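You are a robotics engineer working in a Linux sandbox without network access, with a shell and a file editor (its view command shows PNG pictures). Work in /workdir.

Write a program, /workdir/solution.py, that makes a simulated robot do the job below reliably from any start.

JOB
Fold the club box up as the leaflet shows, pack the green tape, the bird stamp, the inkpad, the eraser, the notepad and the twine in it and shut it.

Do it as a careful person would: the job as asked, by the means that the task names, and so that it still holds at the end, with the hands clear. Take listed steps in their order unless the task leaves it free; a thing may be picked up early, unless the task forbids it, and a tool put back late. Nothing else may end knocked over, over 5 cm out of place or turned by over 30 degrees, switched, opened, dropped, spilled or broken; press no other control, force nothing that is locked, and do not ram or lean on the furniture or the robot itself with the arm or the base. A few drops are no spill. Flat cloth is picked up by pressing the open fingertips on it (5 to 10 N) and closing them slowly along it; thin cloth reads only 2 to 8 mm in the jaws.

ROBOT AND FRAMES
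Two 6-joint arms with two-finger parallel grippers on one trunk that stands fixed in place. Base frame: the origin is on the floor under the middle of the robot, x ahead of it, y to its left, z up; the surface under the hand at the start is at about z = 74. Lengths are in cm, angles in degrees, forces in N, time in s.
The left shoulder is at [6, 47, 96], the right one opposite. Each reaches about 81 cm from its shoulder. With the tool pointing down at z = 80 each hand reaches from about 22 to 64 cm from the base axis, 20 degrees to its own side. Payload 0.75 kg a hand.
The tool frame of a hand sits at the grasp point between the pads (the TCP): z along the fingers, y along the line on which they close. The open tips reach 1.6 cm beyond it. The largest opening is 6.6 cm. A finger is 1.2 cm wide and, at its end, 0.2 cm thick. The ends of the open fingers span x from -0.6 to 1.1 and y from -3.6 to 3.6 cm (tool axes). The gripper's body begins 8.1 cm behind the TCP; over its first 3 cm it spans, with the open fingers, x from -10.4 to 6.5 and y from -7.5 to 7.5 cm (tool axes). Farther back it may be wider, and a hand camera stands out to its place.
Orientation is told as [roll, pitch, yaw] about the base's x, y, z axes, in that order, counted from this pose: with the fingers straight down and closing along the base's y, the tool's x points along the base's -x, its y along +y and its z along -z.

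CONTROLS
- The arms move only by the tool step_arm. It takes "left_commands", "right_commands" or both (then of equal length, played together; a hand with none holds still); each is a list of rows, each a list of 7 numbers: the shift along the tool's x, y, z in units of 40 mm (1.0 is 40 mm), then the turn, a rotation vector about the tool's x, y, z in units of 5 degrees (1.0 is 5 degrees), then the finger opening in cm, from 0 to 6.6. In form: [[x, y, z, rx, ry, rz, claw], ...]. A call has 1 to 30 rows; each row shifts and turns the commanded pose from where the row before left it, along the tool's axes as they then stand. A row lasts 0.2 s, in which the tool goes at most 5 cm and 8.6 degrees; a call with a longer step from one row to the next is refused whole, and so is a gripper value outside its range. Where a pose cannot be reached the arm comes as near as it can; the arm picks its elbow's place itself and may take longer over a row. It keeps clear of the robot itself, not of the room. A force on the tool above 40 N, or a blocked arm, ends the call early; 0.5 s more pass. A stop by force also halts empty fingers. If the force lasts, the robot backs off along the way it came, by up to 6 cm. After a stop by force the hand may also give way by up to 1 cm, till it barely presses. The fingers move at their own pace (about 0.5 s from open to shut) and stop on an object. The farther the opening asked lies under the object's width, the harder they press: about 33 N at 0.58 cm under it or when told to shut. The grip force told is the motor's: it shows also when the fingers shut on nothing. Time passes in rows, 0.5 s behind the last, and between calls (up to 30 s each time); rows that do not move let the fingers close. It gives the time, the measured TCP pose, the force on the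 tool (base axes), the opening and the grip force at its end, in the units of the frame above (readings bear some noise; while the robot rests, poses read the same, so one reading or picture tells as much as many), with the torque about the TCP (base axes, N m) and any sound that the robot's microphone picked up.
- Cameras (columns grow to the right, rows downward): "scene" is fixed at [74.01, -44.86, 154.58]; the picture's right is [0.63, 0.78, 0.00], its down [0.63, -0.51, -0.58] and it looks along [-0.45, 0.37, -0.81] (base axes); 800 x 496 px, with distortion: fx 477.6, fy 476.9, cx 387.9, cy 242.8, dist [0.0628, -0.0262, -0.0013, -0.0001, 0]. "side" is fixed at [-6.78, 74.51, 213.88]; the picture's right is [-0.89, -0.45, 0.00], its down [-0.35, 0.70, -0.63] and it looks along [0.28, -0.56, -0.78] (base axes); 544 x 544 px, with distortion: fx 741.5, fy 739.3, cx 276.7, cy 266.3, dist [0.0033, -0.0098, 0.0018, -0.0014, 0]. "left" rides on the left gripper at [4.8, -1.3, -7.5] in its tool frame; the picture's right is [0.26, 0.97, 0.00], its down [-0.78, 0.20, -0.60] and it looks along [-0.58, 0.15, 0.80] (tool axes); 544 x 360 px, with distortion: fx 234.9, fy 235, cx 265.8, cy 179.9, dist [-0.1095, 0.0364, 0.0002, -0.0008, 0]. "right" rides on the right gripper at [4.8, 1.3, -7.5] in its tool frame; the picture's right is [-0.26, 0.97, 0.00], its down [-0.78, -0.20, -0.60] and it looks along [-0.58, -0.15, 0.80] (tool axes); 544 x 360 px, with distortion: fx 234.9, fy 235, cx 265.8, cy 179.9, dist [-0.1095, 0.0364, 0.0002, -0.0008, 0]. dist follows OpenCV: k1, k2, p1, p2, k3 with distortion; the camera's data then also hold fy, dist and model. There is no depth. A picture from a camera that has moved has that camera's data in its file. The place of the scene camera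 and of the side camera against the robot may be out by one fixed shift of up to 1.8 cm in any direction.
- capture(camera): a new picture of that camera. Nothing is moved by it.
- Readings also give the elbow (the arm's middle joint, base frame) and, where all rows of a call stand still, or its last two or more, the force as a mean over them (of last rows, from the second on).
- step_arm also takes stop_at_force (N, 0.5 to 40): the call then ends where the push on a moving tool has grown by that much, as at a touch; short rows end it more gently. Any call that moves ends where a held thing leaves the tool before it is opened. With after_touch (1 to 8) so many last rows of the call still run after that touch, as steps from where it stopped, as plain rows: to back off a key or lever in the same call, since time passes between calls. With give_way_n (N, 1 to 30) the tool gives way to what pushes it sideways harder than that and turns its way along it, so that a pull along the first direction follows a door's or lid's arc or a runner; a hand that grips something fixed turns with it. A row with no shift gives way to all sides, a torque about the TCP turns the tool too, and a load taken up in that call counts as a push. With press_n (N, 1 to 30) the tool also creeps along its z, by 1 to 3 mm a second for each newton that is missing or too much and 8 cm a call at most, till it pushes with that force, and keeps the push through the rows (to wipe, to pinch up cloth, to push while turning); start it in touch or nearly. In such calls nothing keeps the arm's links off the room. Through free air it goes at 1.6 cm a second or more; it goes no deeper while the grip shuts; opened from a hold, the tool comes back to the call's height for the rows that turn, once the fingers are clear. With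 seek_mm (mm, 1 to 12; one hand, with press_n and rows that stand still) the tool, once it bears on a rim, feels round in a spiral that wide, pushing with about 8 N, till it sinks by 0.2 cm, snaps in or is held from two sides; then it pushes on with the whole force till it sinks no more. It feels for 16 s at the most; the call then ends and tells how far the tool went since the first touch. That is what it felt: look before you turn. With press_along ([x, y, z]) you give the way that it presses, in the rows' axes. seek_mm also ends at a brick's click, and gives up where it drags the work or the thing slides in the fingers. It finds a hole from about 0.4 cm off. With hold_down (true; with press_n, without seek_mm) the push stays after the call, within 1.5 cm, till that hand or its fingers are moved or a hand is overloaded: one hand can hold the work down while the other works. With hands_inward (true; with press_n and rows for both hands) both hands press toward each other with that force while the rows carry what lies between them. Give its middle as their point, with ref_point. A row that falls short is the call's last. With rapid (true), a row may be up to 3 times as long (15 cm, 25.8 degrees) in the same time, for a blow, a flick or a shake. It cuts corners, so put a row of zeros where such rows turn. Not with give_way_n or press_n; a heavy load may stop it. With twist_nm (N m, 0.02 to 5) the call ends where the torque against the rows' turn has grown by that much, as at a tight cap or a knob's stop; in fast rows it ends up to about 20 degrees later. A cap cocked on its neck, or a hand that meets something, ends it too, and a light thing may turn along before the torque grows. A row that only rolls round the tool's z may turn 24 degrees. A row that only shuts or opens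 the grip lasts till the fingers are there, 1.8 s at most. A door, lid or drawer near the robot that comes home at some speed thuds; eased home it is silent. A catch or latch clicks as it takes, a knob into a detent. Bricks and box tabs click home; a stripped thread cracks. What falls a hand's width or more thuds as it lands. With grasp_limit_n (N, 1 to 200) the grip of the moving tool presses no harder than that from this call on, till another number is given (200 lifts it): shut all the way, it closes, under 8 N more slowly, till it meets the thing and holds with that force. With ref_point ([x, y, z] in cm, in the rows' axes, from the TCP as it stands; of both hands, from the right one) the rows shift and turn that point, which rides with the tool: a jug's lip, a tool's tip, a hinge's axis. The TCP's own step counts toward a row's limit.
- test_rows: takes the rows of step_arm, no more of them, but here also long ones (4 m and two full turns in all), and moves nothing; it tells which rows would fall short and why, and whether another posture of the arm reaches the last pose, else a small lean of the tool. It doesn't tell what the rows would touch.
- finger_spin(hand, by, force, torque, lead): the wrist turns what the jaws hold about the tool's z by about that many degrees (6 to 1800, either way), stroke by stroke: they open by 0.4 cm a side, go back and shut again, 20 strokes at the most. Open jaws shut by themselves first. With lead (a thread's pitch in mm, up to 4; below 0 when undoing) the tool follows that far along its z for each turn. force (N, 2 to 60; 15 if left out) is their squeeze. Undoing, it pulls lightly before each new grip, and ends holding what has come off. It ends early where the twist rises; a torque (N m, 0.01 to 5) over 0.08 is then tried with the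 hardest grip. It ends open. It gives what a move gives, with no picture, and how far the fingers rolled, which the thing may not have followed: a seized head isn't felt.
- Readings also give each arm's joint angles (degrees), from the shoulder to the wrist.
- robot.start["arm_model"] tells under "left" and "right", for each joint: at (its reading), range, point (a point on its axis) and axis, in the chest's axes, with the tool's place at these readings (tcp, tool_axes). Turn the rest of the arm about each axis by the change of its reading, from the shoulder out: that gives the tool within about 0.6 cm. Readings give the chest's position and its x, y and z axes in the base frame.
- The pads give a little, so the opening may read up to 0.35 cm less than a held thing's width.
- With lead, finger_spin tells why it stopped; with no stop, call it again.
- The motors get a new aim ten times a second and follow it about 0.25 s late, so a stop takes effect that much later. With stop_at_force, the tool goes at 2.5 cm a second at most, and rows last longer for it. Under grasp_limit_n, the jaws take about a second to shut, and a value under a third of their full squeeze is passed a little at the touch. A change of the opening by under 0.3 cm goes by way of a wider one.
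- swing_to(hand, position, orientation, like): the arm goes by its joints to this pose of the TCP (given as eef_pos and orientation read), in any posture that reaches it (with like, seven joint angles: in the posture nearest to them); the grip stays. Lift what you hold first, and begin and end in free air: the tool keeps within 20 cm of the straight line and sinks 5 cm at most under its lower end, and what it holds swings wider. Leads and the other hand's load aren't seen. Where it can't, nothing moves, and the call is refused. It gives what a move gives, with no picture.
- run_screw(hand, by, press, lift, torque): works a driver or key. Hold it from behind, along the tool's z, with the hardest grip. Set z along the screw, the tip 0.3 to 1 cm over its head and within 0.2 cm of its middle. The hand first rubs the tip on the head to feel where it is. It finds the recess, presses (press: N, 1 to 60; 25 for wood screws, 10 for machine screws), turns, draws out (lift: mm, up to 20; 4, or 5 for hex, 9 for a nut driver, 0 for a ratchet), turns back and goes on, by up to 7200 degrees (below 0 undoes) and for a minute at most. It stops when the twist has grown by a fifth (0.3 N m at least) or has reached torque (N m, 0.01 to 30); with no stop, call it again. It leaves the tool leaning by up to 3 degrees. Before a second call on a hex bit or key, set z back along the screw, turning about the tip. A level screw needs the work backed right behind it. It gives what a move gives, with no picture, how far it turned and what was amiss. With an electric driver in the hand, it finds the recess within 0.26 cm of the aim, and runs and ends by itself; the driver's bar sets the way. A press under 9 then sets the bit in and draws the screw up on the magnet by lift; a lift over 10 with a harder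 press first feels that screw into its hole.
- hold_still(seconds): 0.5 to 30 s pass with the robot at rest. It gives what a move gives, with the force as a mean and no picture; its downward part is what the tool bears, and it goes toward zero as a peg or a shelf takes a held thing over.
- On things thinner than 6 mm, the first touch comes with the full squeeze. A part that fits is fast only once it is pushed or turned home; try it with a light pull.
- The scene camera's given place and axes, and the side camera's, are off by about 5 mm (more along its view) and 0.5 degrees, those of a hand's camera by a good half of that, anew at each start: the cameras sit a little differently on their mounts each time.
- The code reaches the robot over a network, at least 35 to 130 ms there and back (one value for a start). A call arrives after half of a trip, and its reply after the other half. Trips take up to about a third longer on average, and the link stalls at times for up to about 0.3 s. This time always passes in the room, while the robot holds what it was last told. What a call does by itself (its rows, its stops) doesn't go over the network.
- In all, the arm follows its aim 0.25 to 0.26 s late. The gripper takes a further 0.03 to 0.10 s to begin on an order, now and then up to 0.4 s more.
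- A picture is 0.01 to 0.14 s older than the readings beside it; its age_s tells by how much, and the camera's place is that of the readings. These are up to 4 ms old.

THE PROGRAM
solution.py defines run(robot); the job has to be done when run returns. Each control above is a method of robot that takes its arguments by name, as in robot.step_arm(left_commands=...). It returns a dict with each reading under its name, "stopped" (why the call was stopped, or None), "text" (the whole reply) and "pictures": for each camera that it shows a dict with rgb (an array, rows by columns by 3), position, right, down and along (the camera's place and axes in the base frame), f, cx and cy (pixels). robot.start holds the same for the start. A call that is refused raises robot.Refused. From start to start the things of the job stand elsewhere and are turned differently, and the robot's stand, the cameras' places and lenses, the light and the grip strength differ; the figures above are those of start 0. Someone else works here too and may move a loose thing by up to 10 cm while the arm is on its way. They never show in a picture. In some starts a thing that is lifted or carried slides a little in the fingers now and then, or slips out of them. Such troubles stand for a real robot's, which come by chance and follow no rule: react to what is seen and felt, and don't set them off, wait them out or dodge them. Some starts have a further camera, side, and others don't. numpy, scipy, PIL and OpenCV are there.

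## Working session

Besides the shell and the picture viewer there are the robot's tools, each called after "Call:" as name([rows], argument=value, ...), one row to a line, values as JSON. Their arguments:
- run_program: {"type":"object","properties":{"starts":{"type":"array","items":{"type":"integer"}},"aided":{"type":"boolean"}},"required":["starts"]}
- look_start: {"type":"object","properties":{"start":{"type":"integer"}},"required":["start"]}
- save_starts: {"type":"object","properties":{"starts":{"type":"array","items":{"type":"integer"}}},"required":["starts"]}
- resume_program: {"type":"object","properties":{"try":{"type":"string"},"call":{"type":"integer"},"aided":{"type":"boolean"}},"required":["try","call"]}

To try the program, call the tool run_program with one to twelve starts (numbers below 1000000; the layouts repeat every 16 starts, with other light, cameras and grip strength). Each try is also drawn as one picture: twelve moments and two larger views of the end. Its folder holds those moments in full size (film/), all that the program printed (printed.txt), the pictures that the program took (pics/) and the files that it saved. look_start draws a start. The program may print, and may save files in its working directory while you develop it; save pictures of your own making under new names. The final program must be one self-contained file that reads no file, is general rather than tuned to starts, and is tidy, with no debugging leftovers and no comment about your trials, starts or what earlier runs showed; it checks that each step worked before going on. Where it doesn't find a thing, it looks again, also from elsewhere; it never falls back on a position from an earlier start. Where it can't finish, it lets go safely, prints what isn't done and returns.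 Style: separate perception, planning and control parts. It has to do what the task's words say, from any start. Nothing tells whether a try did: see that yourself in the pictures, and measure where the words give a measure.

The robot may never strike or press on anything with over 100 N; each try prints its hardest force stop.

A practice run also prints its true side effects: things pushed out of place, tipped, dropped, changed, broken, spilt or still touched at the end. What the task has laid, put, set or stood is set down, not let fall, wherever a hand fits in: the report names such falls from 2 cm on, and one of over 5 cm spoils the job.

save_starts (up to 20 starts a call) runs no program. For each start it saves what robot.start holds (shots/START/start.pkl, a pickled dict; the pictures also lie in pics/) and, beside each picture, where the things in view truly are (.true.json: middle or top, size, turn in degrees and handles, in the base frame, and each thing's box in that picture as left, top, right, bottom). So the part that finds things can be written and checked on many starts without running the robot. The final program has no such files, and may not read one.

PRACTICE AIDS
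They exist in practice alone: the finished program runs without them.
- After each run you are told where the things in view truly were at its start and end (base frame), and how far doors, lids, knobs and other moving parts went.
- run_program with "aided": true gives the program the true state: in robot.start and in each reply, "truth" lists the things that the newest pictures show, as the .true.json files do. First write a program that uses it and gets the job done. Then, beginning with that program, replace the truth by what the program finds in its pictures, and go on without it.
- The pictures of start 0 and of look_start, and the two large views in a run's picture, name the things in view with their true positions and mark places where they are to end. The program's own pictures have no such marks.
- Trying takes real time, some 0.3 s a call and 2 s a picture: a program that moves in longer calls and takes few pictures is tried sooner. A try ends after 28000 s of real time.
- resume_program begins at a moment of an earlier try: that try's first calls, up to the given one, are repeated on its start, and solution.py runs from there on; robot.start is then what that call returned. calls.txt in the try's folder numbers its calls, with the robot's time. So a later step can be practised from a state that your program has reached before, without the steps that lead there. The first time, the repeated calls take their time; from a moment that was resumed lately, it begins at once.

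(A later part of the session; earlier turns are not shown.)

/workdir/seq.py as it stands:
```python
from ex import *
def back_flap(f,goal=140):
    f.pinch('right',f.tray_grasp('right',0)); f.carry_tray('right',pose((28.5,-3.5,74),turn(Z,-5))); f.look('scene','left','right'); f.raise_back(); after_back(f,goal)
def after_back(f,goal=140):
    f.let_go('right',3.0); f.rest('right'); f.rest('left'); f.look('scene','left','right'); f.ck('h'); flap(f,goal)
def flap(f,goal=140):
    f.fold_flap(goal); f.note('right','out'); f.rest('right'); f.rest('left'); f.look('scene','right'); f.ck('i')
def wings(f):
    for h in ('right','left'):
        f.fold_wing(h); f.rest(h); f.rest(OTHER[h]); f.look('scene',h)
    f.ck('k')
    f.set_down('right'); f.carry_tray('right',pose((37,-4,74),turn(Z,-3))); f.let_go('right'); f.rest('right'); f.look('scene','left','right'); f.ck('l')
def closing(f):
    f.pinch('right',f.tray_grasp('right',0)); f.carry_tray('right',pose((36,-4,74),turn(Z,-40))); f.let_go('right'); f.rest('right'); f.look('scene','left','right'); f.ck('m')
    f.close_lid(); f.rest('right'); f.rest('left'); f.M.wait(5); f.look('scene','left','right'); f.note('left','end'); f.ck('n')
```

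Call:
run_program(starts=[16,17,23,24,26,29], aided=true)

```text
start 16: the program ran to its end; ended at 61 s after 49 calls; force stops 0; side effects: none; picture: runs/049_start16/film.png
truly, at the start (base frame, cm): club box middle [39.0, -12.1, 74.1], turned -84.0 degrees; green tape middle [31.0, 9.5, 74.9], turned -33.0 degrees; club box inside top [39.2, -12.0, 74.3], turned -84.0 degrees; bird stamp middle [36.7, -41.3, 75.0], turned 105.0 degrees; inkpad middle [48.3, -32.4, 74.9], turned 150.0 degrees; eraser middle [43.7, 7.7, 74.8], turned 138.0 degrees; notepad middle [51.2, 19.7, 74.8], turned -13.0 degrees; twine middle [48.1, -43.7, 75.0], turned -168.0 degrees; club box left side middle [37.8, -0.7, 74.1], turned to 0.0 degrees (shut 90.0, open 0.0); club box left front ear middle [29.7, -1.6, 74.1], turned to -0.0 degrees (shut 90.0, open 0.0); club box left back ear middle [45.6, 0.1, 74.1], turned to 0.0 degrees (shut 90.0, open 0.0); club box right back ear middle [48.0, -22.6, 74.1], turned to 0.0 degrees (shut 90.0, open 0.0); club box right side middle [40.2, -23.4, 74.1], turned to 0.0 degrees (shut 90.0, open 0.0); club box front wall middle [31.1, -12.9, 74.1], turned to -0.0 degrees (shut 90.0, open 0.0); club box right lid wing middle [55.6, -20.7, 74.1], turned to 0.0 degrees (shut 90.0, open 0.0); club box right front ear middle [32.1, -24.2, 74.1], turned to -0.0 degrees (shut 90.0, open 0.0)
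truly, at the end (base frame, cm): club box middle [39.0, -12.1, 74.1], turned -84.0 degrees; green tape middle [31.0, 9.5, 74.9], turned -33.0 degrees; club box inside top [39.2, -12.0, 74.3], turned -84.0 degrees; bird stamp middle [36.7, -41.3, 75.0], turned 105.0 degrees; inkpad middle [48.3, -32.4, 74.9], turned 150.0 degrees; eraser middle [43.7, 7.7, 74.8], turned 138.0 degrees; notepad middle [51.2, 19.7, 74.8], turned -13.0 degrees; twine middle [48.1, -43.7, 75.0], turned -168.0 degrees; purple bead middle [34.9, 31.3, 76.1], turned -90.0 degrees; gold spacer middle [39.9, 31.3, 75.7], turned -90.0 degrees; end ball middle [34.9, 36.0, 76.0], turned -90.0 degrees; dotted bead middle [44.9, 31.3, 76.2], turned -90.0 degrees; club box right back ear middle [48.0, -22.6, 74.1], turned to 0.0 degrees (shut 90.0, open 0.0); pink bead middle [39.9, 36.0, 76.1], turned -90.0 degrees; club box right side middle [40.2, -23.4, 74.1], turned to 0.0 degrees (shut 90.0, open 0.0); bead board middle [39.9, 36.0, 74.9], turned -90.0 degrees
truly, parts that move: club box left side turns from 90 (shut) to 0 (open) degrees: 0 at the start, 0 to 0 on the way, 0 at the end; club box left front ear turns from 90 (shut) to 0 (open) degrees: -0 at the start, -0 to -0 on the way, -0 at the end; club box left back ear turns from 90 (shut) to 0 (open) degrees: 0 at the start, 0 to 0 on the way, 0 at the end; club box right back ear turns from 90 (shut) to 0 (open) degrees: 0 at the start, 0 to 0 on the way, 0 at the end; club box right side turns from 90 (shut) to 0 (open) degrees: 0 at the start, 0 to 0 on the way, 0 at the end; club box front wall turns from 90 (shut) to 0 (open) degrees: -0 at the start, -0 to -0 on the way, -0 at the end; club box right lid wing turns from 90 (shut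) to 0 (open) degrees: 0 at the start, 0 to 0 on the way, 0 at the end; club box right front ear turns from 90 (shut) to 0 (open) degrees: -0 at the start, -0 to -0 on the way, -0 at the end

start 17: the program ran to its end; ended at 51 s after 49 calls; force stops 0; side effects: none; picture: runs/049_start17/film.png
truly, at the start (base frame, cm): club box middle [39.4, -15.0, 74.1], turned -106.0 degrees; green tape middle [27.2, 18.0, 74.9], turned -89.0 degrees; club box inside top [39.6, -15.1, 74.3], turned -106.0 degrees; bird stamp middle [42.1, -39.7, 75.0], turned -136.0 degrees; inkpad middle [56.8, -36.7, 74.9], turned -69.0 degrees; eraser middle [53.7, -2.2, 74.8], turned -85.0 degrees; notepad middle [39.2, 13.6, 74.8], turned 123.0 degrees; twine middle [50.1, -42.9, 75.0], turned 4.0 degrees; club box left front ear middle [34.8, -1.8, 74.1], turned to -0.0 degrees (shut 90.0, open 0.0); club box left side middle [42.6, -4.1, 74.1], turned to 0.0 degrees (shut 90.0, open 0.0); club box wall top middle [29.3, -12.1, 74.1], turned to -0.0 degrees (shut 90.0, open 0.0); club box front wall middle [31.8, -12.8, 74.1], turned to -0.0 degrees (shut 90.0, open 0.0); club box inner wall middle [26.9, -11.3, 74.1], turned to -0.0 degrees (shut 90.0, open 0.0); club box left back ear middle [50.2, -6.3, 74.1], turned to 0.0 degrees (shut 90.0, open 0.0); purple bead middle [34.9, 26.3, 76.1], turned -90.0 degrees; gold spacer middle [39.9, 26.3, 75.7], turned -90.0 degrees
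truly, at the end (base frame, cm): club box middle [39.4, -15.0, 74.1], turned -106.0 degrees; green tape middle [27.2, 18.0, 74.9], turned -89.0 degrees; club box inside top [39.6, -15.1, 74.3], turned -106.0 degrees; bird stamp middle [36.3, -32.4, 75.0], turned -127.0 degrees; inkpad middle [56.8, -36.7, 74.9], turned -69.0 degrees; eraser middle [53.7, -2.2, 74.8], turned -85.0 degrees; notepad middle [39.2, 13.6, 74.8], turned 123.0 degrees; twine middle [50.1, -42.9, 75.0], turned 4.0 degrees; purple bead middle [34.9, 26.3, 76.1], turned -90.0 degrees; club box right lid wing middle [51.5, -29.3, 74.1], turned to 0.0 degrees (shut 90.0, open 0.0); club box right back ear middle [43.8, -28.2, 74.1], turned to 0.0 degrees (shut 90.0, open 0.0); gold spacer middle [39.9, 26.3, 75.7], turned -90.0 degrees; end ball middle [34.9, 31.0, 76.0], turned -90.0 degrees; pink bead middle [39.9, 31.0, 76.1], turned -90.0 degrees; dotted bead middle [44.9, 26.3, 76.2], turned -90.0 degrees; bead board middle [39.9, 31.0, 74.9], turned -90.0 degrees
truly, parts that move: club box left front ear turns from 90 (shut) to 0 (open) degrees: -0 at the start, -0 to -0 on the way, -0 at the end; club box left side turns from 90 (shut) to 0 (open) degrees: 0 at the start, 0 to 0 on the way, 0 at the end; club box wall top turns from 90 (shut) to 0 (open) degrees: -0 at the start, -0 to -0 on the way, -0 at the end; club box front wall turns from 90 (shut) to 0 (open) degrees: -0 at the start, -0 to -0 on the way, -0 at the end; club box inner wall turns from 90 (shut) to 0 (open) degrees: -0 at the start, -0 to -0 on the way, -0 at the end; club box left back ear turns from 90 (shut) to 0 (open) degrees: 0 at the start, 0 to 0 on the way, 0 at the end; club box right side turns from 90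 (shut) to 0 (open) degrees: 0 at the start, 0 to 0 on the way, 0 at the end; club box right front ear turns from 90 (shut) to 0 (open) degrees: -0 at the start, -0 to -0 on the way, -0 at the end

start 23: the program ran to its end; ended at 52 s after 49 calls; force stops 0; side effects: none; picture: runs/049_start23/film.png
truly, at the start (base frame, cm): club box middle [38.6, -14.7, 74.1], turned -86.0 degrees; green tape middle [46.0, 13.3, 74.9], turned -177.0 degrees; club box inside top [38.8, -14.7, 74.3], turned -86.0 degrees; bird stamp middle [40.9, -43.0, 75.0], turned -156.0 degrees; inkpad middle [27.1, -32.6, 74.9], turned 142.0 degrees; eraser middle [48.3, 3.7, 74.8], turned -11.0 degrees; notepad middle [35.8, 17.1, 74.8], turned 13.0 degrees; twine middle [44.3, -35.2, 75.0], turned 142.0 degrees; club box left side middle [37.8, -3.3, 74.1], turned to 0.0 degrees (shut 90.0, open 0.0); club box left front ear middle [29.7, -3.9, 74.1], turned to -0.0 degrees (shut 90.0, open 0.0); club box left back ear middle [45.7, -2.8, 74.1], turned to 0.0 degrees (shut 90.0, open 0.0); club box right side middle [39.4, -26.1, 74.1], turned to 0.0 degrees (shut 90.0, open 0.0); club box right back ear middle [47.2, -25.5, 74.1], turned to 0.0 degrees (shut 90.0, open 0.0); club box right front ear middle [31.2, -26.6, 74.1], turned to -0.0 degrees (shut 90.0, open 0.0); club box front wall middle [30.7, -15.2, 74.1], turned to -0.0 degrees (shut 90.0, open 0.0); club box wall top middle [28.1, -15.4, 74.1], turned to -0.0 degrees (shut 90.0, open 0.0)
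truly, at the end (base frame, cm): club box middle [38.6, -14.7, 74.1], turned -86.0 degrees; green tape middle [46.0, 13.3, 74.9], turned -177.0 degrees; club box inside top [38.8, -14.7, 74.3], turned -86.0 degrees; bird stamp middle [40.9, -43.0, 75.0], turned -156.0 degrees; inkpad middle [27.1, -32.6, 74.9], turned 142.0 degrees; eraser middle [48.3, 3.7, 74.8], turned -11.0 degrees; notepad middle [35.8, 17.1, 74.8], turned 13.0 degrees; twine middle [44.3, -35.2, 75.0], turned 142.0 degrees; club box right back ear middle [47.2, -25.5, 74.1], turned to 0.0 degrees (shut 90.0, open 0.0); club box right side middle [39.4, -26.1, 74.1], turned to 0.0 degrees (shut 90.0, open 0.0); purple bead middle [34.9, 26.3, 76.1], turned -90.0 degrees; club box right lid wing middle [54.8, -23.9, 74.1], turned to 0.0 degrees (shut 90.0, open 0.0); gold spacer middle [39.9, 26.3, 75.7], turned -90.0 degrees; club box right front ear middle [31.2, -26.6, 74.1], turned to -0.0 degrees (shut 90.0, open 0.0); end ball middle [34.9, 31.0, 76.0], turned -90.0 degrees; pink bead middle [39.9, 31.0, 76.1], turned -90.0 degrees
truly, parts that move: club box left side turns from 90 (shut) to 0 (open) degrees: 0 at the start, 0 to 0 on the way, 0 at the end; club box left front ear turns from 90 (shut) to 0 (open) degrees: -0 at the start, -0 to -0 on the way, -0 at the end; club box left back ear turns from 90 (shut) to 0 (open) degrees: 0 at the start, 0 to 0 on the way, 0 at the end; club box right side turns from 90 (shut) to 0 (open) degrees: 0 at the start, 0 to 0 on the way, 0 at the end; club box right back ear turns from 90 (shut) to 0 (open) degrees: 0 at the start, 0 to 0 on the way, 0 at the end; club box right front ear turns from 90 (shut) to 0 (open) degrees: -0 at the start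, -0 to -0 on the way, -0 at the end; club box front wall turns from 90 (shut) to 0 (open) degrees: -0 at the start, -0 to -0 on the way, -0 at the end; club box wall top turns from 90 (shut) to 0 (open) degrees: -0 at the start, -0 to -0 on the way, -0 at the end

start 24: the program ran to its end; ended at 50 s after 49 calls; force stops 0; side effects: none; picture: runs/049_start24/film.png
truly, at the start (base frame, cm): club box middle [30.3, -8.1, 74.1], turned -113.0 degrees; green tape middle [32.2, 14.7, 74.9], turned 78.0 degrees; club box inside top [30.5, -8.1, 74.3], turned -113.0 degrees; bird stamp middle [51.4, -30.9, 75.0], turned -29.0 degrees; inkpad middle [41.9, -32.1, 74.9], turned 135.0 degrees; eraser middle [56.0, 7.7, 74.8], turned 61.0 degrees; notepad middle [34.7, 21.4, 74.8], turned -169.0 degrees; twine middle [28.9, -33.6, 75.0], turned -124.0 degrees; club box right back ear middle [33.1, -21.6, 74.1], turned to 0.0 degrees (shut 90.0, open 0.0); club box right lid wing middle [40.7, -23.6, 74.1], turned to 0.0 degrees (shut 90.0, open 0.0); club box left side middle [34.8, 2.5, 74.1], turned to 0.0 degrees (shut 90.0, open 0.0); club box right side middle [25.9, -18.6, 74.1], turned to 0.0 degrees (shut 90.0, open 0.0); club box left front ear middle [27.2, 5.6, 74.1], turned to -0.0 degrees (shut 90.0, open 0.0); club box back wall middle [37.6, -11.2, 74.1], turned to -0.0 degrees (shut 90.0, open 0.0); club box lid middle [44.4, -14.0, 74.1], turned to -0.0 degrees (shut 90.0, open 0.0); club box left back ear middle [42.0, -0.6, 74.1], turned to 0.0 degrees (shut 90.0, open 0.0)
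truly, at the end (base frame, cm): club box middle [30.3, -8.1, 74.1], turned -113.0 degrees; green tape middle [32.2, 14.7, 74.9], turned 78.0 degrees; club box inside top [30.5, -8.1, 74.3], turned -113.0 degrees; bird stamp middle [51.4, -30.9, 75.0], turned -29.0 degrees; inkpad middle [41.9, -32.1, 74.9], turned 135.0 degrees; eraser middle [56.0, 7.7, 74.8], turned 61.0 degrees; notepad middle [34.7, 21.4, 74.8], turned -169.0 degrees; twine middle [28.9, -33.6, 75.0], turned -124.0 degrees; club box right back ear middle [33.1, -21.6, 74.1], turned to 0.0 degrees (shut 90.0, open 0.0); club box right lid wing middle [40.7, -23.6, 74.1], turned to 0.0 degrees (shut 90.0, open 0.0); purple bead middle [29.9, 31.3, 76.1], turned -90.0 degrees; gold spacer middle [34.9, 31.3, 75.7], turned -90.0 degrees; club box right side middle [25.9, -18.6, 74.1], turned to 0.0 degrees (shut 90.0, open 0.0); dotted bead middle [39.9, 31.3, 76.2], turned -90.0 degrees; end ball middle [29.9, 36.0, 76.0], turned -90.0 degrees; pink bead middle [34.9, 36.0, 76.1], turned -90.0 degrees
truly, parts that move: club box right back ear turns from 90 (shut) to 0 (open) degrees: 0 at the start, 0 to 0 on the way, 0 at the end; club box right lid wing turns from 90 (shut) to 0 (open) degrees: 0 at the start, 0 to 0 on the way, 0 at the end; club box left side turns from 90 (shut) to 0 (open) degrees: 0 at the start, 0 to 0 on the way, 0 at the end; club box right side turns from 90 (shut) to 0 (open) degrees: 0 at the start, 0 to 0 on the way, 0 at the end; club box left front ear turns from 90 (shut) to 0 (open) degrees: -0 at the start, -0 to -0 on the way, -0 at the end; club box back wall turns from 90 (shut) to 0 (open) degrees: -0 at the start, -0 to -0 on the way, -0 at the end; club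 box lid turns from 90 (shut) to 0 (open) degrees: -0 at the start, -0 to -0 on the way, -0 at the end; club box left back ear turns from 90 (shut) to 0 (open) degrees: 0 at the start, 0 to 0 on the way, 0 at the end

start 26: the program ran to its end; ended at 51 s after 49 calls; force stops 0; side effects: none; picture: runs/049_start26/film.png
truly, at the start (base frame, cm): club box middle [44.5, -6.2, 74.1], turned 130.0 degrees; green tape middle [40.5, 20.7, 74.9], turned 104.0 degrees; club box inside top [44.4, -6.3, 74.3], turned 130.0 degrees; bird stamp middle [45.3, -25.8, 75.0], turned -17.0 degrees; inkpad middle [57.2, -20.9, 74.9], turned 136.0 degrees; eraser middle [24.7, 9.4, 74.8], turned -52.0 degrees; notepad middle [34.1, 11.4, 74.8], turned 57.0 degrees; twine middle [55.6, -28.8, 75.0], turned 7.0 degrees; club box right side middle [37.2, 2.6, 74.1], turned to 0.0 degrees (shut 90.0, open 0.0); club box right front ear middle [43.5, 7.8, 74.1], turned to -0.0 degrees (shut 90.0, open 0.0); club box right back ear middle [31.2, -2.5, 74.1], turned to 0.0 degrees (shut 90.0, open 0.0); club box right lid wing middle [26.0, -8.2, 74.1], turned to 0.0 degrees (shut 90.0, open 0.0); club box left lid wing middle [39.2, -24.1, 74.1], turned to 0.0 degrees (shut 90.0, open 0.0); club box front wall middle [50.6, -1.1, 74.1], turned to -0.0 degrees (shut 90.0, open 0.0); club box back wall middle [38.4, -11.3, 74.1], turned to -0.0 degrees (shut 90.0, open 0.0); club box left back ear middle [45.8, -20.0, 74.1], turned to 0.0 degrees (shut 90.0, open 0.0)
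truly, at the end (base frame, cm): club box middle [44.5, -6.2, 74.1], turned 130.0 degrees; green tape middle [40.5, 20.7, 74.9], turned 104.0 degrees; club box inside top [44.4, -6.3, 74.3], turned 130.0 degrees; bird stamp middle [45.3, -25.8, 75.0], turned -17.0 degrees; inkpad middle [57.2, -20.9, 74.9], turned 136.0 degrees; eraser middle [24.7, 9.4, 74.8], turned -52.0 degrees; notepad middle [34.1, 11.4, 74.8], turned 57.0 degrees; twine middle [55.6, -28.8, 75.0], turned 7.0 degrees; club box left back ear middle [45.8, -20.0, 74.1], turned to 0.0 degrees (shut 90.0, open 0.0); club box left side middle [51.8, -14.9, 74.1], turned to 0.0 degrees (shut 90.0, open 0.0); purple bead middle [34.9, 31.3, 76.1], turned -90.0 degrees; club box left lid wing middle [39.2, -24.1, 74.1], turned to 0.0 degrees (shut 90.0, open 0.0); gold spacer middle [39.9, 31.3, 75.7], turned -90.0 degrees; club box left front ear middle [58.1, -9.7, 74.1], turned to -0.0 degrees (shut 90.0, open 0.0); end ball middle [34.9, 36.0, 76.0], turned -90.0 degrees; dotted bead middle [44.9, 31.3, 76.2], turned -90.0 degrees
truly, parts that move: club box right side turns from 90 (shut) to 0 (open) degrees: 0 at the start, 0 to 0 on the way, 0 at the end; club box right front ear turns from 90 (shut) to 0 (open) degrees: -0 at the start, -0 to -0 on the way, -0 at the end; club box right back ear turns from 90 (shut) to 0 (open) degrees: 0 at the start, 0 to 0 on the way, 0 at the end; club box right lid wing turns from 90 (shut) to 0 (open) degrees: 0 at the start, 0 to 0 on the way, 0 at the end; club box left lid wing turns from 90 (shut) to 0 (open) degrees: 0 at the start, 0 to 0 on the way, 0 at the end; club box front wall turns from 90 (shut) to 0 (open) degrees: -0 at the start, -0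 to -0 on the way, -0 at the end; club box back wall turns from 90 (shut) to 0 (open) degrees: -0 at the start, -0 to -0 on the way, -0 at the end; club box left back ear turns from 90 (shut) to 0 (open) degrees: 0 at the start, 0 to 0 on the way, 0 at the end

start 29: the program ran to its end; ended at 56 s after 49 calls; force stops 0; side effects: none; picture: runs/049_start29/film.png
truly, at the start (base frame, cm): club box middle [34.6, -20.7, 74.1], turned -98.0 degrees; green tape middle [35.8, 11.4, 74.9], turned 67.0 degrees; club box inside top [34.8, -20.7, 74.3], turned -98.0 degrees; bird stamp middle [30.3, -48.1, 75.0], turned 76.0 degrees; inkpad middle [34.9, -41.4, 74.9], turned 95.0 degrees; eraser middle [54.3, -4.2, 74.8], turned 29.0 degrees; notepad middle [33.5, 1.6, 74.8], turned 66.0 degrees; twine middle [54.5, -41.4, 75.0], turned 139.0 degrees; club box left front ear middle [28.2, -8.2, 74.1], turned to -0.0 degrees (shut 90.0, open 0.0); club box left side middle [36.3, -9.4, 74.1], turned to 0.0 degrees (shut 90.0, open 0.0); club box front wall middle [26.8, -19.5, 74.1], turned to -0.0 degrees (shut 90.0, open 0.0); club box wall top middle [24.2, -19.1, 74.1], turned to -0.0 degrees (shut 90.0, open 0.0); club box inner wall middle [21.7, -18.7, 74.1], turned to -0.0 degrees (shut 90.0, open 0.0); club box left back ear middle [44.1, -10.6, 74.1], turned to 0.0 degrees (shut 90.0, open 0.0); club box right side middle [32.9, -32.0, 74.1], turned to 0.0 degrees (shut 90.0, open 0.0); club box right back ear middle [40.7, -33.1, 74.1], turned to 0.0 degrees (shut 90.0, open 0.0)
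truly, at the end (base frame, cm): club box middle [34.6, -20.7, 74.1], turned -98.0 degrees; green tape middle [35.8, 11.4, 74.9], turned 67.0 degrees; club box inside top [34.8, -20.7, 74.3], turned -98.0 degrees; bird stamp middle [30.3, -48.1, 75.0], turned 76.0 degrees; inkpad middle [34.9, -41.4, 74.9], turned 95.0 degrees; eraser middle [54.3, -4.2, 74.8], turned 29.0 degrees; notepad middle [29.1, -1.8, 74.8], turned 75.0 degrees; twine middle [54.5, -41.4, 75.0], turned 139.0 degrees; club box right lid wing middle [48.5, -33.2, 74.1], turned to 0.0 degrees (shut 90.0, open 0.0); purple bead middle [29.9, 21.3, 76.1], turned -90.0 degrees; gold spacer middle [34.9, 21.3, 75.7], turned -90.0 degrees; end ball middle [29.9, 26.0, 76.0], turned -90.0 degrees; pink bead middle [34.9, 26.0, 76.1], turned -90.0 degrees; dotted bead middle [39.9, 21.3, 76.2], turned -90.0 degrees; bead board middle [34.9, 26.0, 74.9], turned -90.0 degrees; club box right back ear middle [40.7, -33.1, 74.1], turned to 0.0 degrees (shut 90.0, open 0.0)
truly, parts that move: club box left front ear turns from 90 (shut) to 0 (open) degrees: -0 at the start, -0 to -0 on the way, -0 at the end; club box left side turns from 90 (shut) to 0 (open) degrees: 0 at the start, 0 to 0 on the way, 0 at the end; club box front wall turns from 90 (shut) to 0 (open) degrees: -0 at the start, -0 to -0 on the way, -0 at the end; club box wall top turns from 90 (shut) to 0 (open) degrees: -0 at the start, -0 to -0 on the way, -0 at the end; club box inner wall turns from 90 (shut) to 0 (open) degrees: -0 at the start, -0 to -0 on the way, -0 at the end; club box left back ear turns from 90 (shut) to 0 (open) degrees: 0 at the start, 0 to 0 on the way, 0 at the end; club box right side turns from 90 (shut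) to 0 (open) degrees: 0 at the start, 0 to 0 on the way, 0 at the end; club box right back ear turns from 90 (shut) to 0 (open) degrees: 0 at the start, 0 to 0 on the way, 0 at the end
```

```bash
cd /workdir && ls runs | tail -6 && for d in $(ls runs | tail -6); do cat runs/$d/log.txt; done; ls -la data
```

```text
049_start16
049_start17
049_start23
049_start24
049_start26
049_start29
0 0.96 [-0.32 -0.06  0.06] [('scene', 224, 231), ('right', 82, 86), ('left', 132, 143), ('side', 268, 277)]
3 0.8 [-0.12 -0.06  0.19] [('left', 222, 280), ('right', 205, 255)]
8 0.95 [-0.24  0.11  0.15] [('left', 37, 37), ('right', 62, 79), ('scene', 271, 280), ('side', 222, 230)]
13 0.91 [-0.17  0.16  0.11] [('left', 29, 32), ('right', 43, 65), ('scene', 258, 276), ('side', 233, 247)]
16 0.8 [-0.17  0.06  0.08] [('left', 156, 192), ('right', 157, 201)]
0 0.91 [-0.61  0.34 -0.28] [('scene', 270, 296), ('right', 95, 97), ('left', 42, 52), ('side', 194, 212)]
3 0.8 [ 0.21  0.47 -0.28] [('left', 210, 264), ('right', 201, 250)]
8 0.92 [ 0.18  0.54 -0.15] [('left', 64, 66), ('right', 149, 157), ('scene', 270, 296), ('side', 240, 266)]
13 0.85 [ 0.29  0.43 -0.13] [('left', 42, 44), ('right', 94, 117), ('scene', 224, 263), ('side', 226, 263)]
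16 0.8 [ 0.33  0.18 -0.22] [('left', 126, 153), ('right', 146, 185)]
0 0.93 [-0.58 -0.09 -0.21] [('right', 116, 120), ('left', 140, 148), ('side', 293, 322)]
3 0.85 [-0.39 -0.16 -0.35] [('left', 242, 279), ('right', 189, 230)]
8 0.88 [-0.49 -0.1  -0.4 ] [('left', 37, 39), ('right', 123, 150), ('side', 289, 322)]
13 0.92 [-0.38 -0.06 -0.43] [('left', 34, 34), ('right', 67, 84), ('side', 223, 233)]
16 0.79 [-0.44 -0.27 -0.54] [('left', 137, 168), ('right', 159, 205)]
0 0.82 [-0.35  0.41 -0.11] [('scene', 235, 267), ('right', 129, 134), ('left', 92, 97), ('side', 203, 306)]
3 0.83 [-0.31  0.05  0.03] [('left', 175, 207), ('right', 180, 221)]
8 0.83 [-0.42  0.01  0.12] [('left', 33, 35), ('right', 29, 31), ('scene', 226, 242), ('side', 224, 312)]
13 0.82 [-0.21  0.1   0.29] [('left', 34, 36), ('right', 63, 64), ('scene', 173, 192), ('side', 224, 312)]
16 0.85 [-0.19 -0.01  0.18] [('left', 110, 146), ('right', 130, 137)]
0 0.91 [-0.16  0.24 -0.55] [('scene', 292, 328), ('right', 106, 108), ('left', 134, 152), ('side', 298, 329)]
3 0.8 [-0.25  0.12 -0.59] [('left', 244, 277), ('right', 213, 295)]
8 0.89 [-0.34  0.02 -0.64] [('left', 43, 43), ('right', 52, 61), ('scene', 200, 227), ('side', 257, 288)]
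13 0.86 [-0.16  0.03 -0.6 ] [('left', 80, 105), ('right', 53, 62), ('scene', 220, 253), ('side', 249, 280)]
16 0.79 [-0.34 -0.13 -0.68] [('left', 162, 210), ('right', 96, 116)]
0 0.84 [-0.37  0.47 -0.36] [('scene', 257, 300), ('right', 120, 124), ('left', 133, 161), ('side', 230, 300)]
3 0.9 [-0.04  0.42 -0.39] [('left', 244, 261), ('right', 170, 200)]
8 0.82 [-0.16  0.46 -0.46] [('left', 3, 3), ('right', 140, 174), ('scene', 272, 313), ('side', 230, 300)]
13 0.8 [-0.15  0.33 -0.37] [('left', 0, 0), ('right', 95, 106), ('scene', 223, 272), ('side', 229, 303)]
16 0.83 [-0.06  0.22 -0.53] [('left', 66, 72), ('right', 130, 164)]
total 112640
drwxr-xr-x  2 agent agent     4096 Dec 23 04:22 .
drwxr-xr-x 10 agent agent     4096 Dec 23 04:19 ..
-rw-r--r--  1 agent agent 19218642 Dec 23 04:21 survey16.pk
-rw-r--r--  1 agent agent 19218914 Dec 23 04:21 survey17.pk
-rw-r--r--  1 agent agent 19218588 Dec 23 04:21 survey23.pk
-rw-r--r--  1 agent agent 19218733 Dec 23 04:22 survey24.pk
-rw-r--r--  1 agent agent 19218794 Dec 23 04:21 survey26.pk
-rw-r--r--  1 agent agent 19218970 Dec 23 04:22 survey29.pk
```

```bash
cd /workdir && ls && wc -l lib/*.py seq.py util.py && cat lib/geo.py lib/card.py
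```

```text
__pycache__
cal.pk
data
dev0.py
lib
pics
runs
seq.py
shots
show.py
solution.py
start0
t1.py
t10.py
t11.py
t12.py
t13.py
t14.py
t15.py
t16.py
t17.py
t18.py
t19.py
t2.py
t3.py
t4.py
t5.py
t6.py
t7.py
t8.py
t9.py
util.py
v
  110 lib/card.py
   98 lib/dev.py
   50 lib/ex.py
  411 lib/fold.py
   72 lib/geo.py
   44 lib/kin.py
  216 lib/motion.py
   75 lib/shape.py
  202 lib/vision.py
  219 lib/world.py
   15 seq.py
   27 util.py
 1539 total
import numpy as np
import cv2
from scipy.spatial.transform import Rotation as Rot

# ---------------------------------------------------------------------------------------------
# Geometry
# ---------------------------------------------------------------------------------------------
X, Y, Z = np.eye(3)
TOOL_DOWN = np.diag([-1.0, 1.0, -1.0])


def vec(*values):
    return np.array(values, float)


def unit(v):
    return v / np.linalg.norm(v)


def turn(axis, degrees):
    """Rotation matrix about an axis."""
    return cv2.Rodrigues(unit(np.asarray(axis, float)) * np.radians(degrees))[0]


def from_rotvec(degrees):
    return cv2.Rodrigues(np.radians(np.asarray(degrees, float)))[0]


def to_rotvec(R):
    return Rot.from_matrix(R).as_rotvec(degrees=True)


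def pose(p=(0, 0, 0), R=None):
    T = np.eye(4)
    T[:3, 3] = p
    if R is not None:
        T[:3, :3] = R
    return T


def inverse(T):
    return pose(-T[:3, :3].T @ T[:3, 3], T[:3, :3].T)


def apply(T, points):
    return np.asarray(points, float) @ T[:3, :3].T + T[:3, 3]


def about(point, axis, degrees):
    """Rigid turn about a line."""
    R = turn(axis, degrees)
    return pose(point - R @ point, R)


def blend(A, B, t):
    R = A[:3, :3] @ from_rotvec(t * to_rotvec(A[:3, :3].T @ B[:3, :3]))
    return pose((1 - t) * A[:3, 3] + t * B[:3, 3], R)


def gap(A, B):
    """Distance and angle between two poses."""
    return (np.linalg.norm(A[:3, 3] - B[:3, 3]),
            np.linalg.norm(to_rotvec(A[:3, :3].T @ B[:3, :3])))


def wrap(degrees):
    return (degrees + 180.0) % 360.0 - 180.0


def tool_pose(reading, hand):
    R = Rot.from_euler("xyz", reading[hand + "_orientation"], degrees=True).as_matrix()
    return pose(reading[hand + "_eef_pos"], R @ TOOL_DOWN)
from geo import *

# ---------------------------------------------------------------------------------------------
# The box: its blank in the box frame (x from the front wall to the lid, y to the left, z up)
# ---------------------------------------------------------------------------------------------
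CARD = 0.15                       # thickness
HALF_X, HALF_Y = 5.67, 9.15       # the floor, to its creases
EAR_X, WALL, WALL_TOP, LID = 5.31, 4.5, 0.66, 10.28
WING_Y = 8.67


def mirrored(half):
    return half + [(x, -y) for x, y in reversed(half)]


def make_panels():
    """name: (parent, point of the crease, axis of the fold, outline in the flat blank)."""
    x1, x2, x3, x4 = HALF_X + WALL, HALF_X + WALL + WALL_TOP, HALF_X + WALL + LID, 15.1
    panels = {
        "floor": (None, None, None, mirrored([(-HALF_X, HALF_Y), (-EAR_X, HALF_Y), (EAR_X, HALF_Y), (HALF_X, HALF_Y)])),
        "front": ("floor", (-HALF_X, 0), Y, mirrored([(-x1, 8.85), (-x1, HALF_Y), (-HALF_X, HALF_Y)])),
        "top": ("front", (-x1, 0), Y, mirrored([(-x2, 8.85), (-x1, 8.85)])),
        "inner": ("top", (-x2, 0), Y, mirrored([(-x4, 3.4), (-15.35, 3.5), (-15.35, 6.6), (-x4, 6.7), (-x4, 8.6), (-x2, 8.85)])),
        "back": ("floor", (HALF_X, 0), -Y, mirrored([(HALF_X, HALF_Y), (x1, HALF_Y), (x1, WING_Y)])),
        "lid": ("back", (x1, 0), -Y, mirrored([(x1, WING_Y), (10.5, WING_Y), (19.8, WING_Y), (x3, WING_Y), (x3, 8.25)])),
        "flap": ("lid", (x3, 0), -Y, mirrored([(x3, 8.25), (24.15, 7.1)])),
    }
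    for s, tag in ((1, "+"), (-1, "-")):
        def sided(points):
            return [(x, s * y) for x, y in points]
        panels["side" + tag] = ("floor", (0, s * HALF_Y), s * X, sided(
            [(-EAR_X, HALF_Y), (-EAR_X, 9.42), (-EAR_X, 13.5), (-EAR_X, 13.68), (EAR_X, 13.68), (EAR_X, 13.5), (EAR_X, 9.42), (EAR_X, HALF_Y)]))
        panels["front ear" + tag] = ("side" + tag, (-EAR_X, 0), Y, sided(
            [(-EAR_X, 9.42), (-11.13, 9.42), (-11.13, 12.55), (-9.05, 13.5), (-EAR_X, 13.5)]))
        panels["back ear" + tag] = ("side" + tag, (EAR_X, 0), -Y, sided(
            [(EAR_X, 9.42), (10.62, 9.42), (10.62, 12.5), (8.5, 13.5), (EAR_X, 13.5)]))
        panels["wing" + tag] = ("lid", (0, s * WING_Y), s * X, sided(
            [(10.5, WING_Y), (11.15, 10.02), (12.7, 11.35), (14.85, 12.43), (18.4, 12.43), (19.8, WING_Y)]))
    return panels


PANELS = make_panels()
NAMES = list(PANELS)
HINGES = NAMES[1:]
OUTLINES = {n: np.array([(x, y, CARD / 2) for x, y in p[3]]) for n, p in PANELS.items()}
SLOTS = [[(-5.17, s * 3.15), (-4.77, s * 3.15), (-4.77, s * 6.95), (-5.17, s * 6.95)] for s in (1, -1)]


def panel_frames(base, angles):
    """For each panel the transform that takes it from the flat blank to where it is."""
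    frames = {"floor": base}
    for name in HINGES:
        parent, point, axis, _ = PANELS[name]
        frames[name] = frames[parent] @ about(vec(*point, CARD / 2), axis, angles.get(name, 0.0))
    return frames


def inside(outline, points):
    """Which of the points (x, y) lie inside the outline."""
    a, b = outline[:, :2], np.roll(outline[:, :2], -1, 0)
    x, y = points[:, :1], points[:, 1:2]
    with np.errstate(divide="ignore", invalid="ignore"):
        crossing = ((a[:, 1] > y) != (b[:, 1] > y)) & (x < a[:, 0] + (y - a[:, 1]) * (b[:, 0] - a[:, 0]) / (b[:, 1] - a[:, 1]))
    return crossing.sum(1) % 2 == 1


def edge_samples(step=0.45):
    """Points along all edges: panel, point, outward normal, and the panel beyond a crease (or -1)."""
    rows = []
    loops = [(i, OUTLINES[n], 1) for i, n in enumerate(NAMES)]
    loops += [(0, np.array([(x, y, CARD / 2) for x, y in slot]), -1) for slot in SLOTS]
    for index, outline, sign in loops:
        for a, b in zip(outline, np.roll(outline, -1, 0)):
            length = np.linalg.norm(b - a)
            if length < 0.6:
                continue
            normal = np.cross(unit(b - a), Z)
            if inside(outline, ((a + b) / 2 + 0.02 * normal)[None])[0] == (sign > 0):
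                normal = -normal
            count = max(1, int(length / step))
            for t in (np.arange(count) + 0.5) / count:
                point = a + t * (b - a)
                beyond = [j for j, n in enumerate(NAMES)
                          if sign > 0 and j != index and inside(OUTLINES[n], (point + 0.03 * normal)[None])[0]]
                rows.append((index, point, normal, beyond[0] if beyond else -1))
    return [np.array(column) for column in zip(*rows)]


EDGE_PANEL, EDGE_POINT, EDGE_NORMAL, EDGE_BEYOND = edge_samples()


def carried_by(hinge):
    """Indices of the panels that turn with a crease."""
    return [NAMES.index(hinge)] + [i for n in HINGES if PANELS[n][0] == hinge for i in carried_by(n)]


CARRIED = {name: carried_by(name) for name in HINGES}


def surface_samples(name, step=1.4):
    """Points spread over a panel."""
    outline = OUTLINES[name]
    low, high = outline.min(0), outline.max(0)
    counts = np.maximum(1, np.round((high - low)[:2] / step)).astype(int)
    x, y = (low[i] + (np.arange(n) + 0.5) / n * (high - low)[i] for i, n in enumerate(counts))
    points = np.stack(np.meshgrid(x, y, [CARD / 2]), -1).reshape(-1, 3)
    return points[inside(outline, points)]


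SURFACES = {name: surface_samples(name) for name in NAMES}
```

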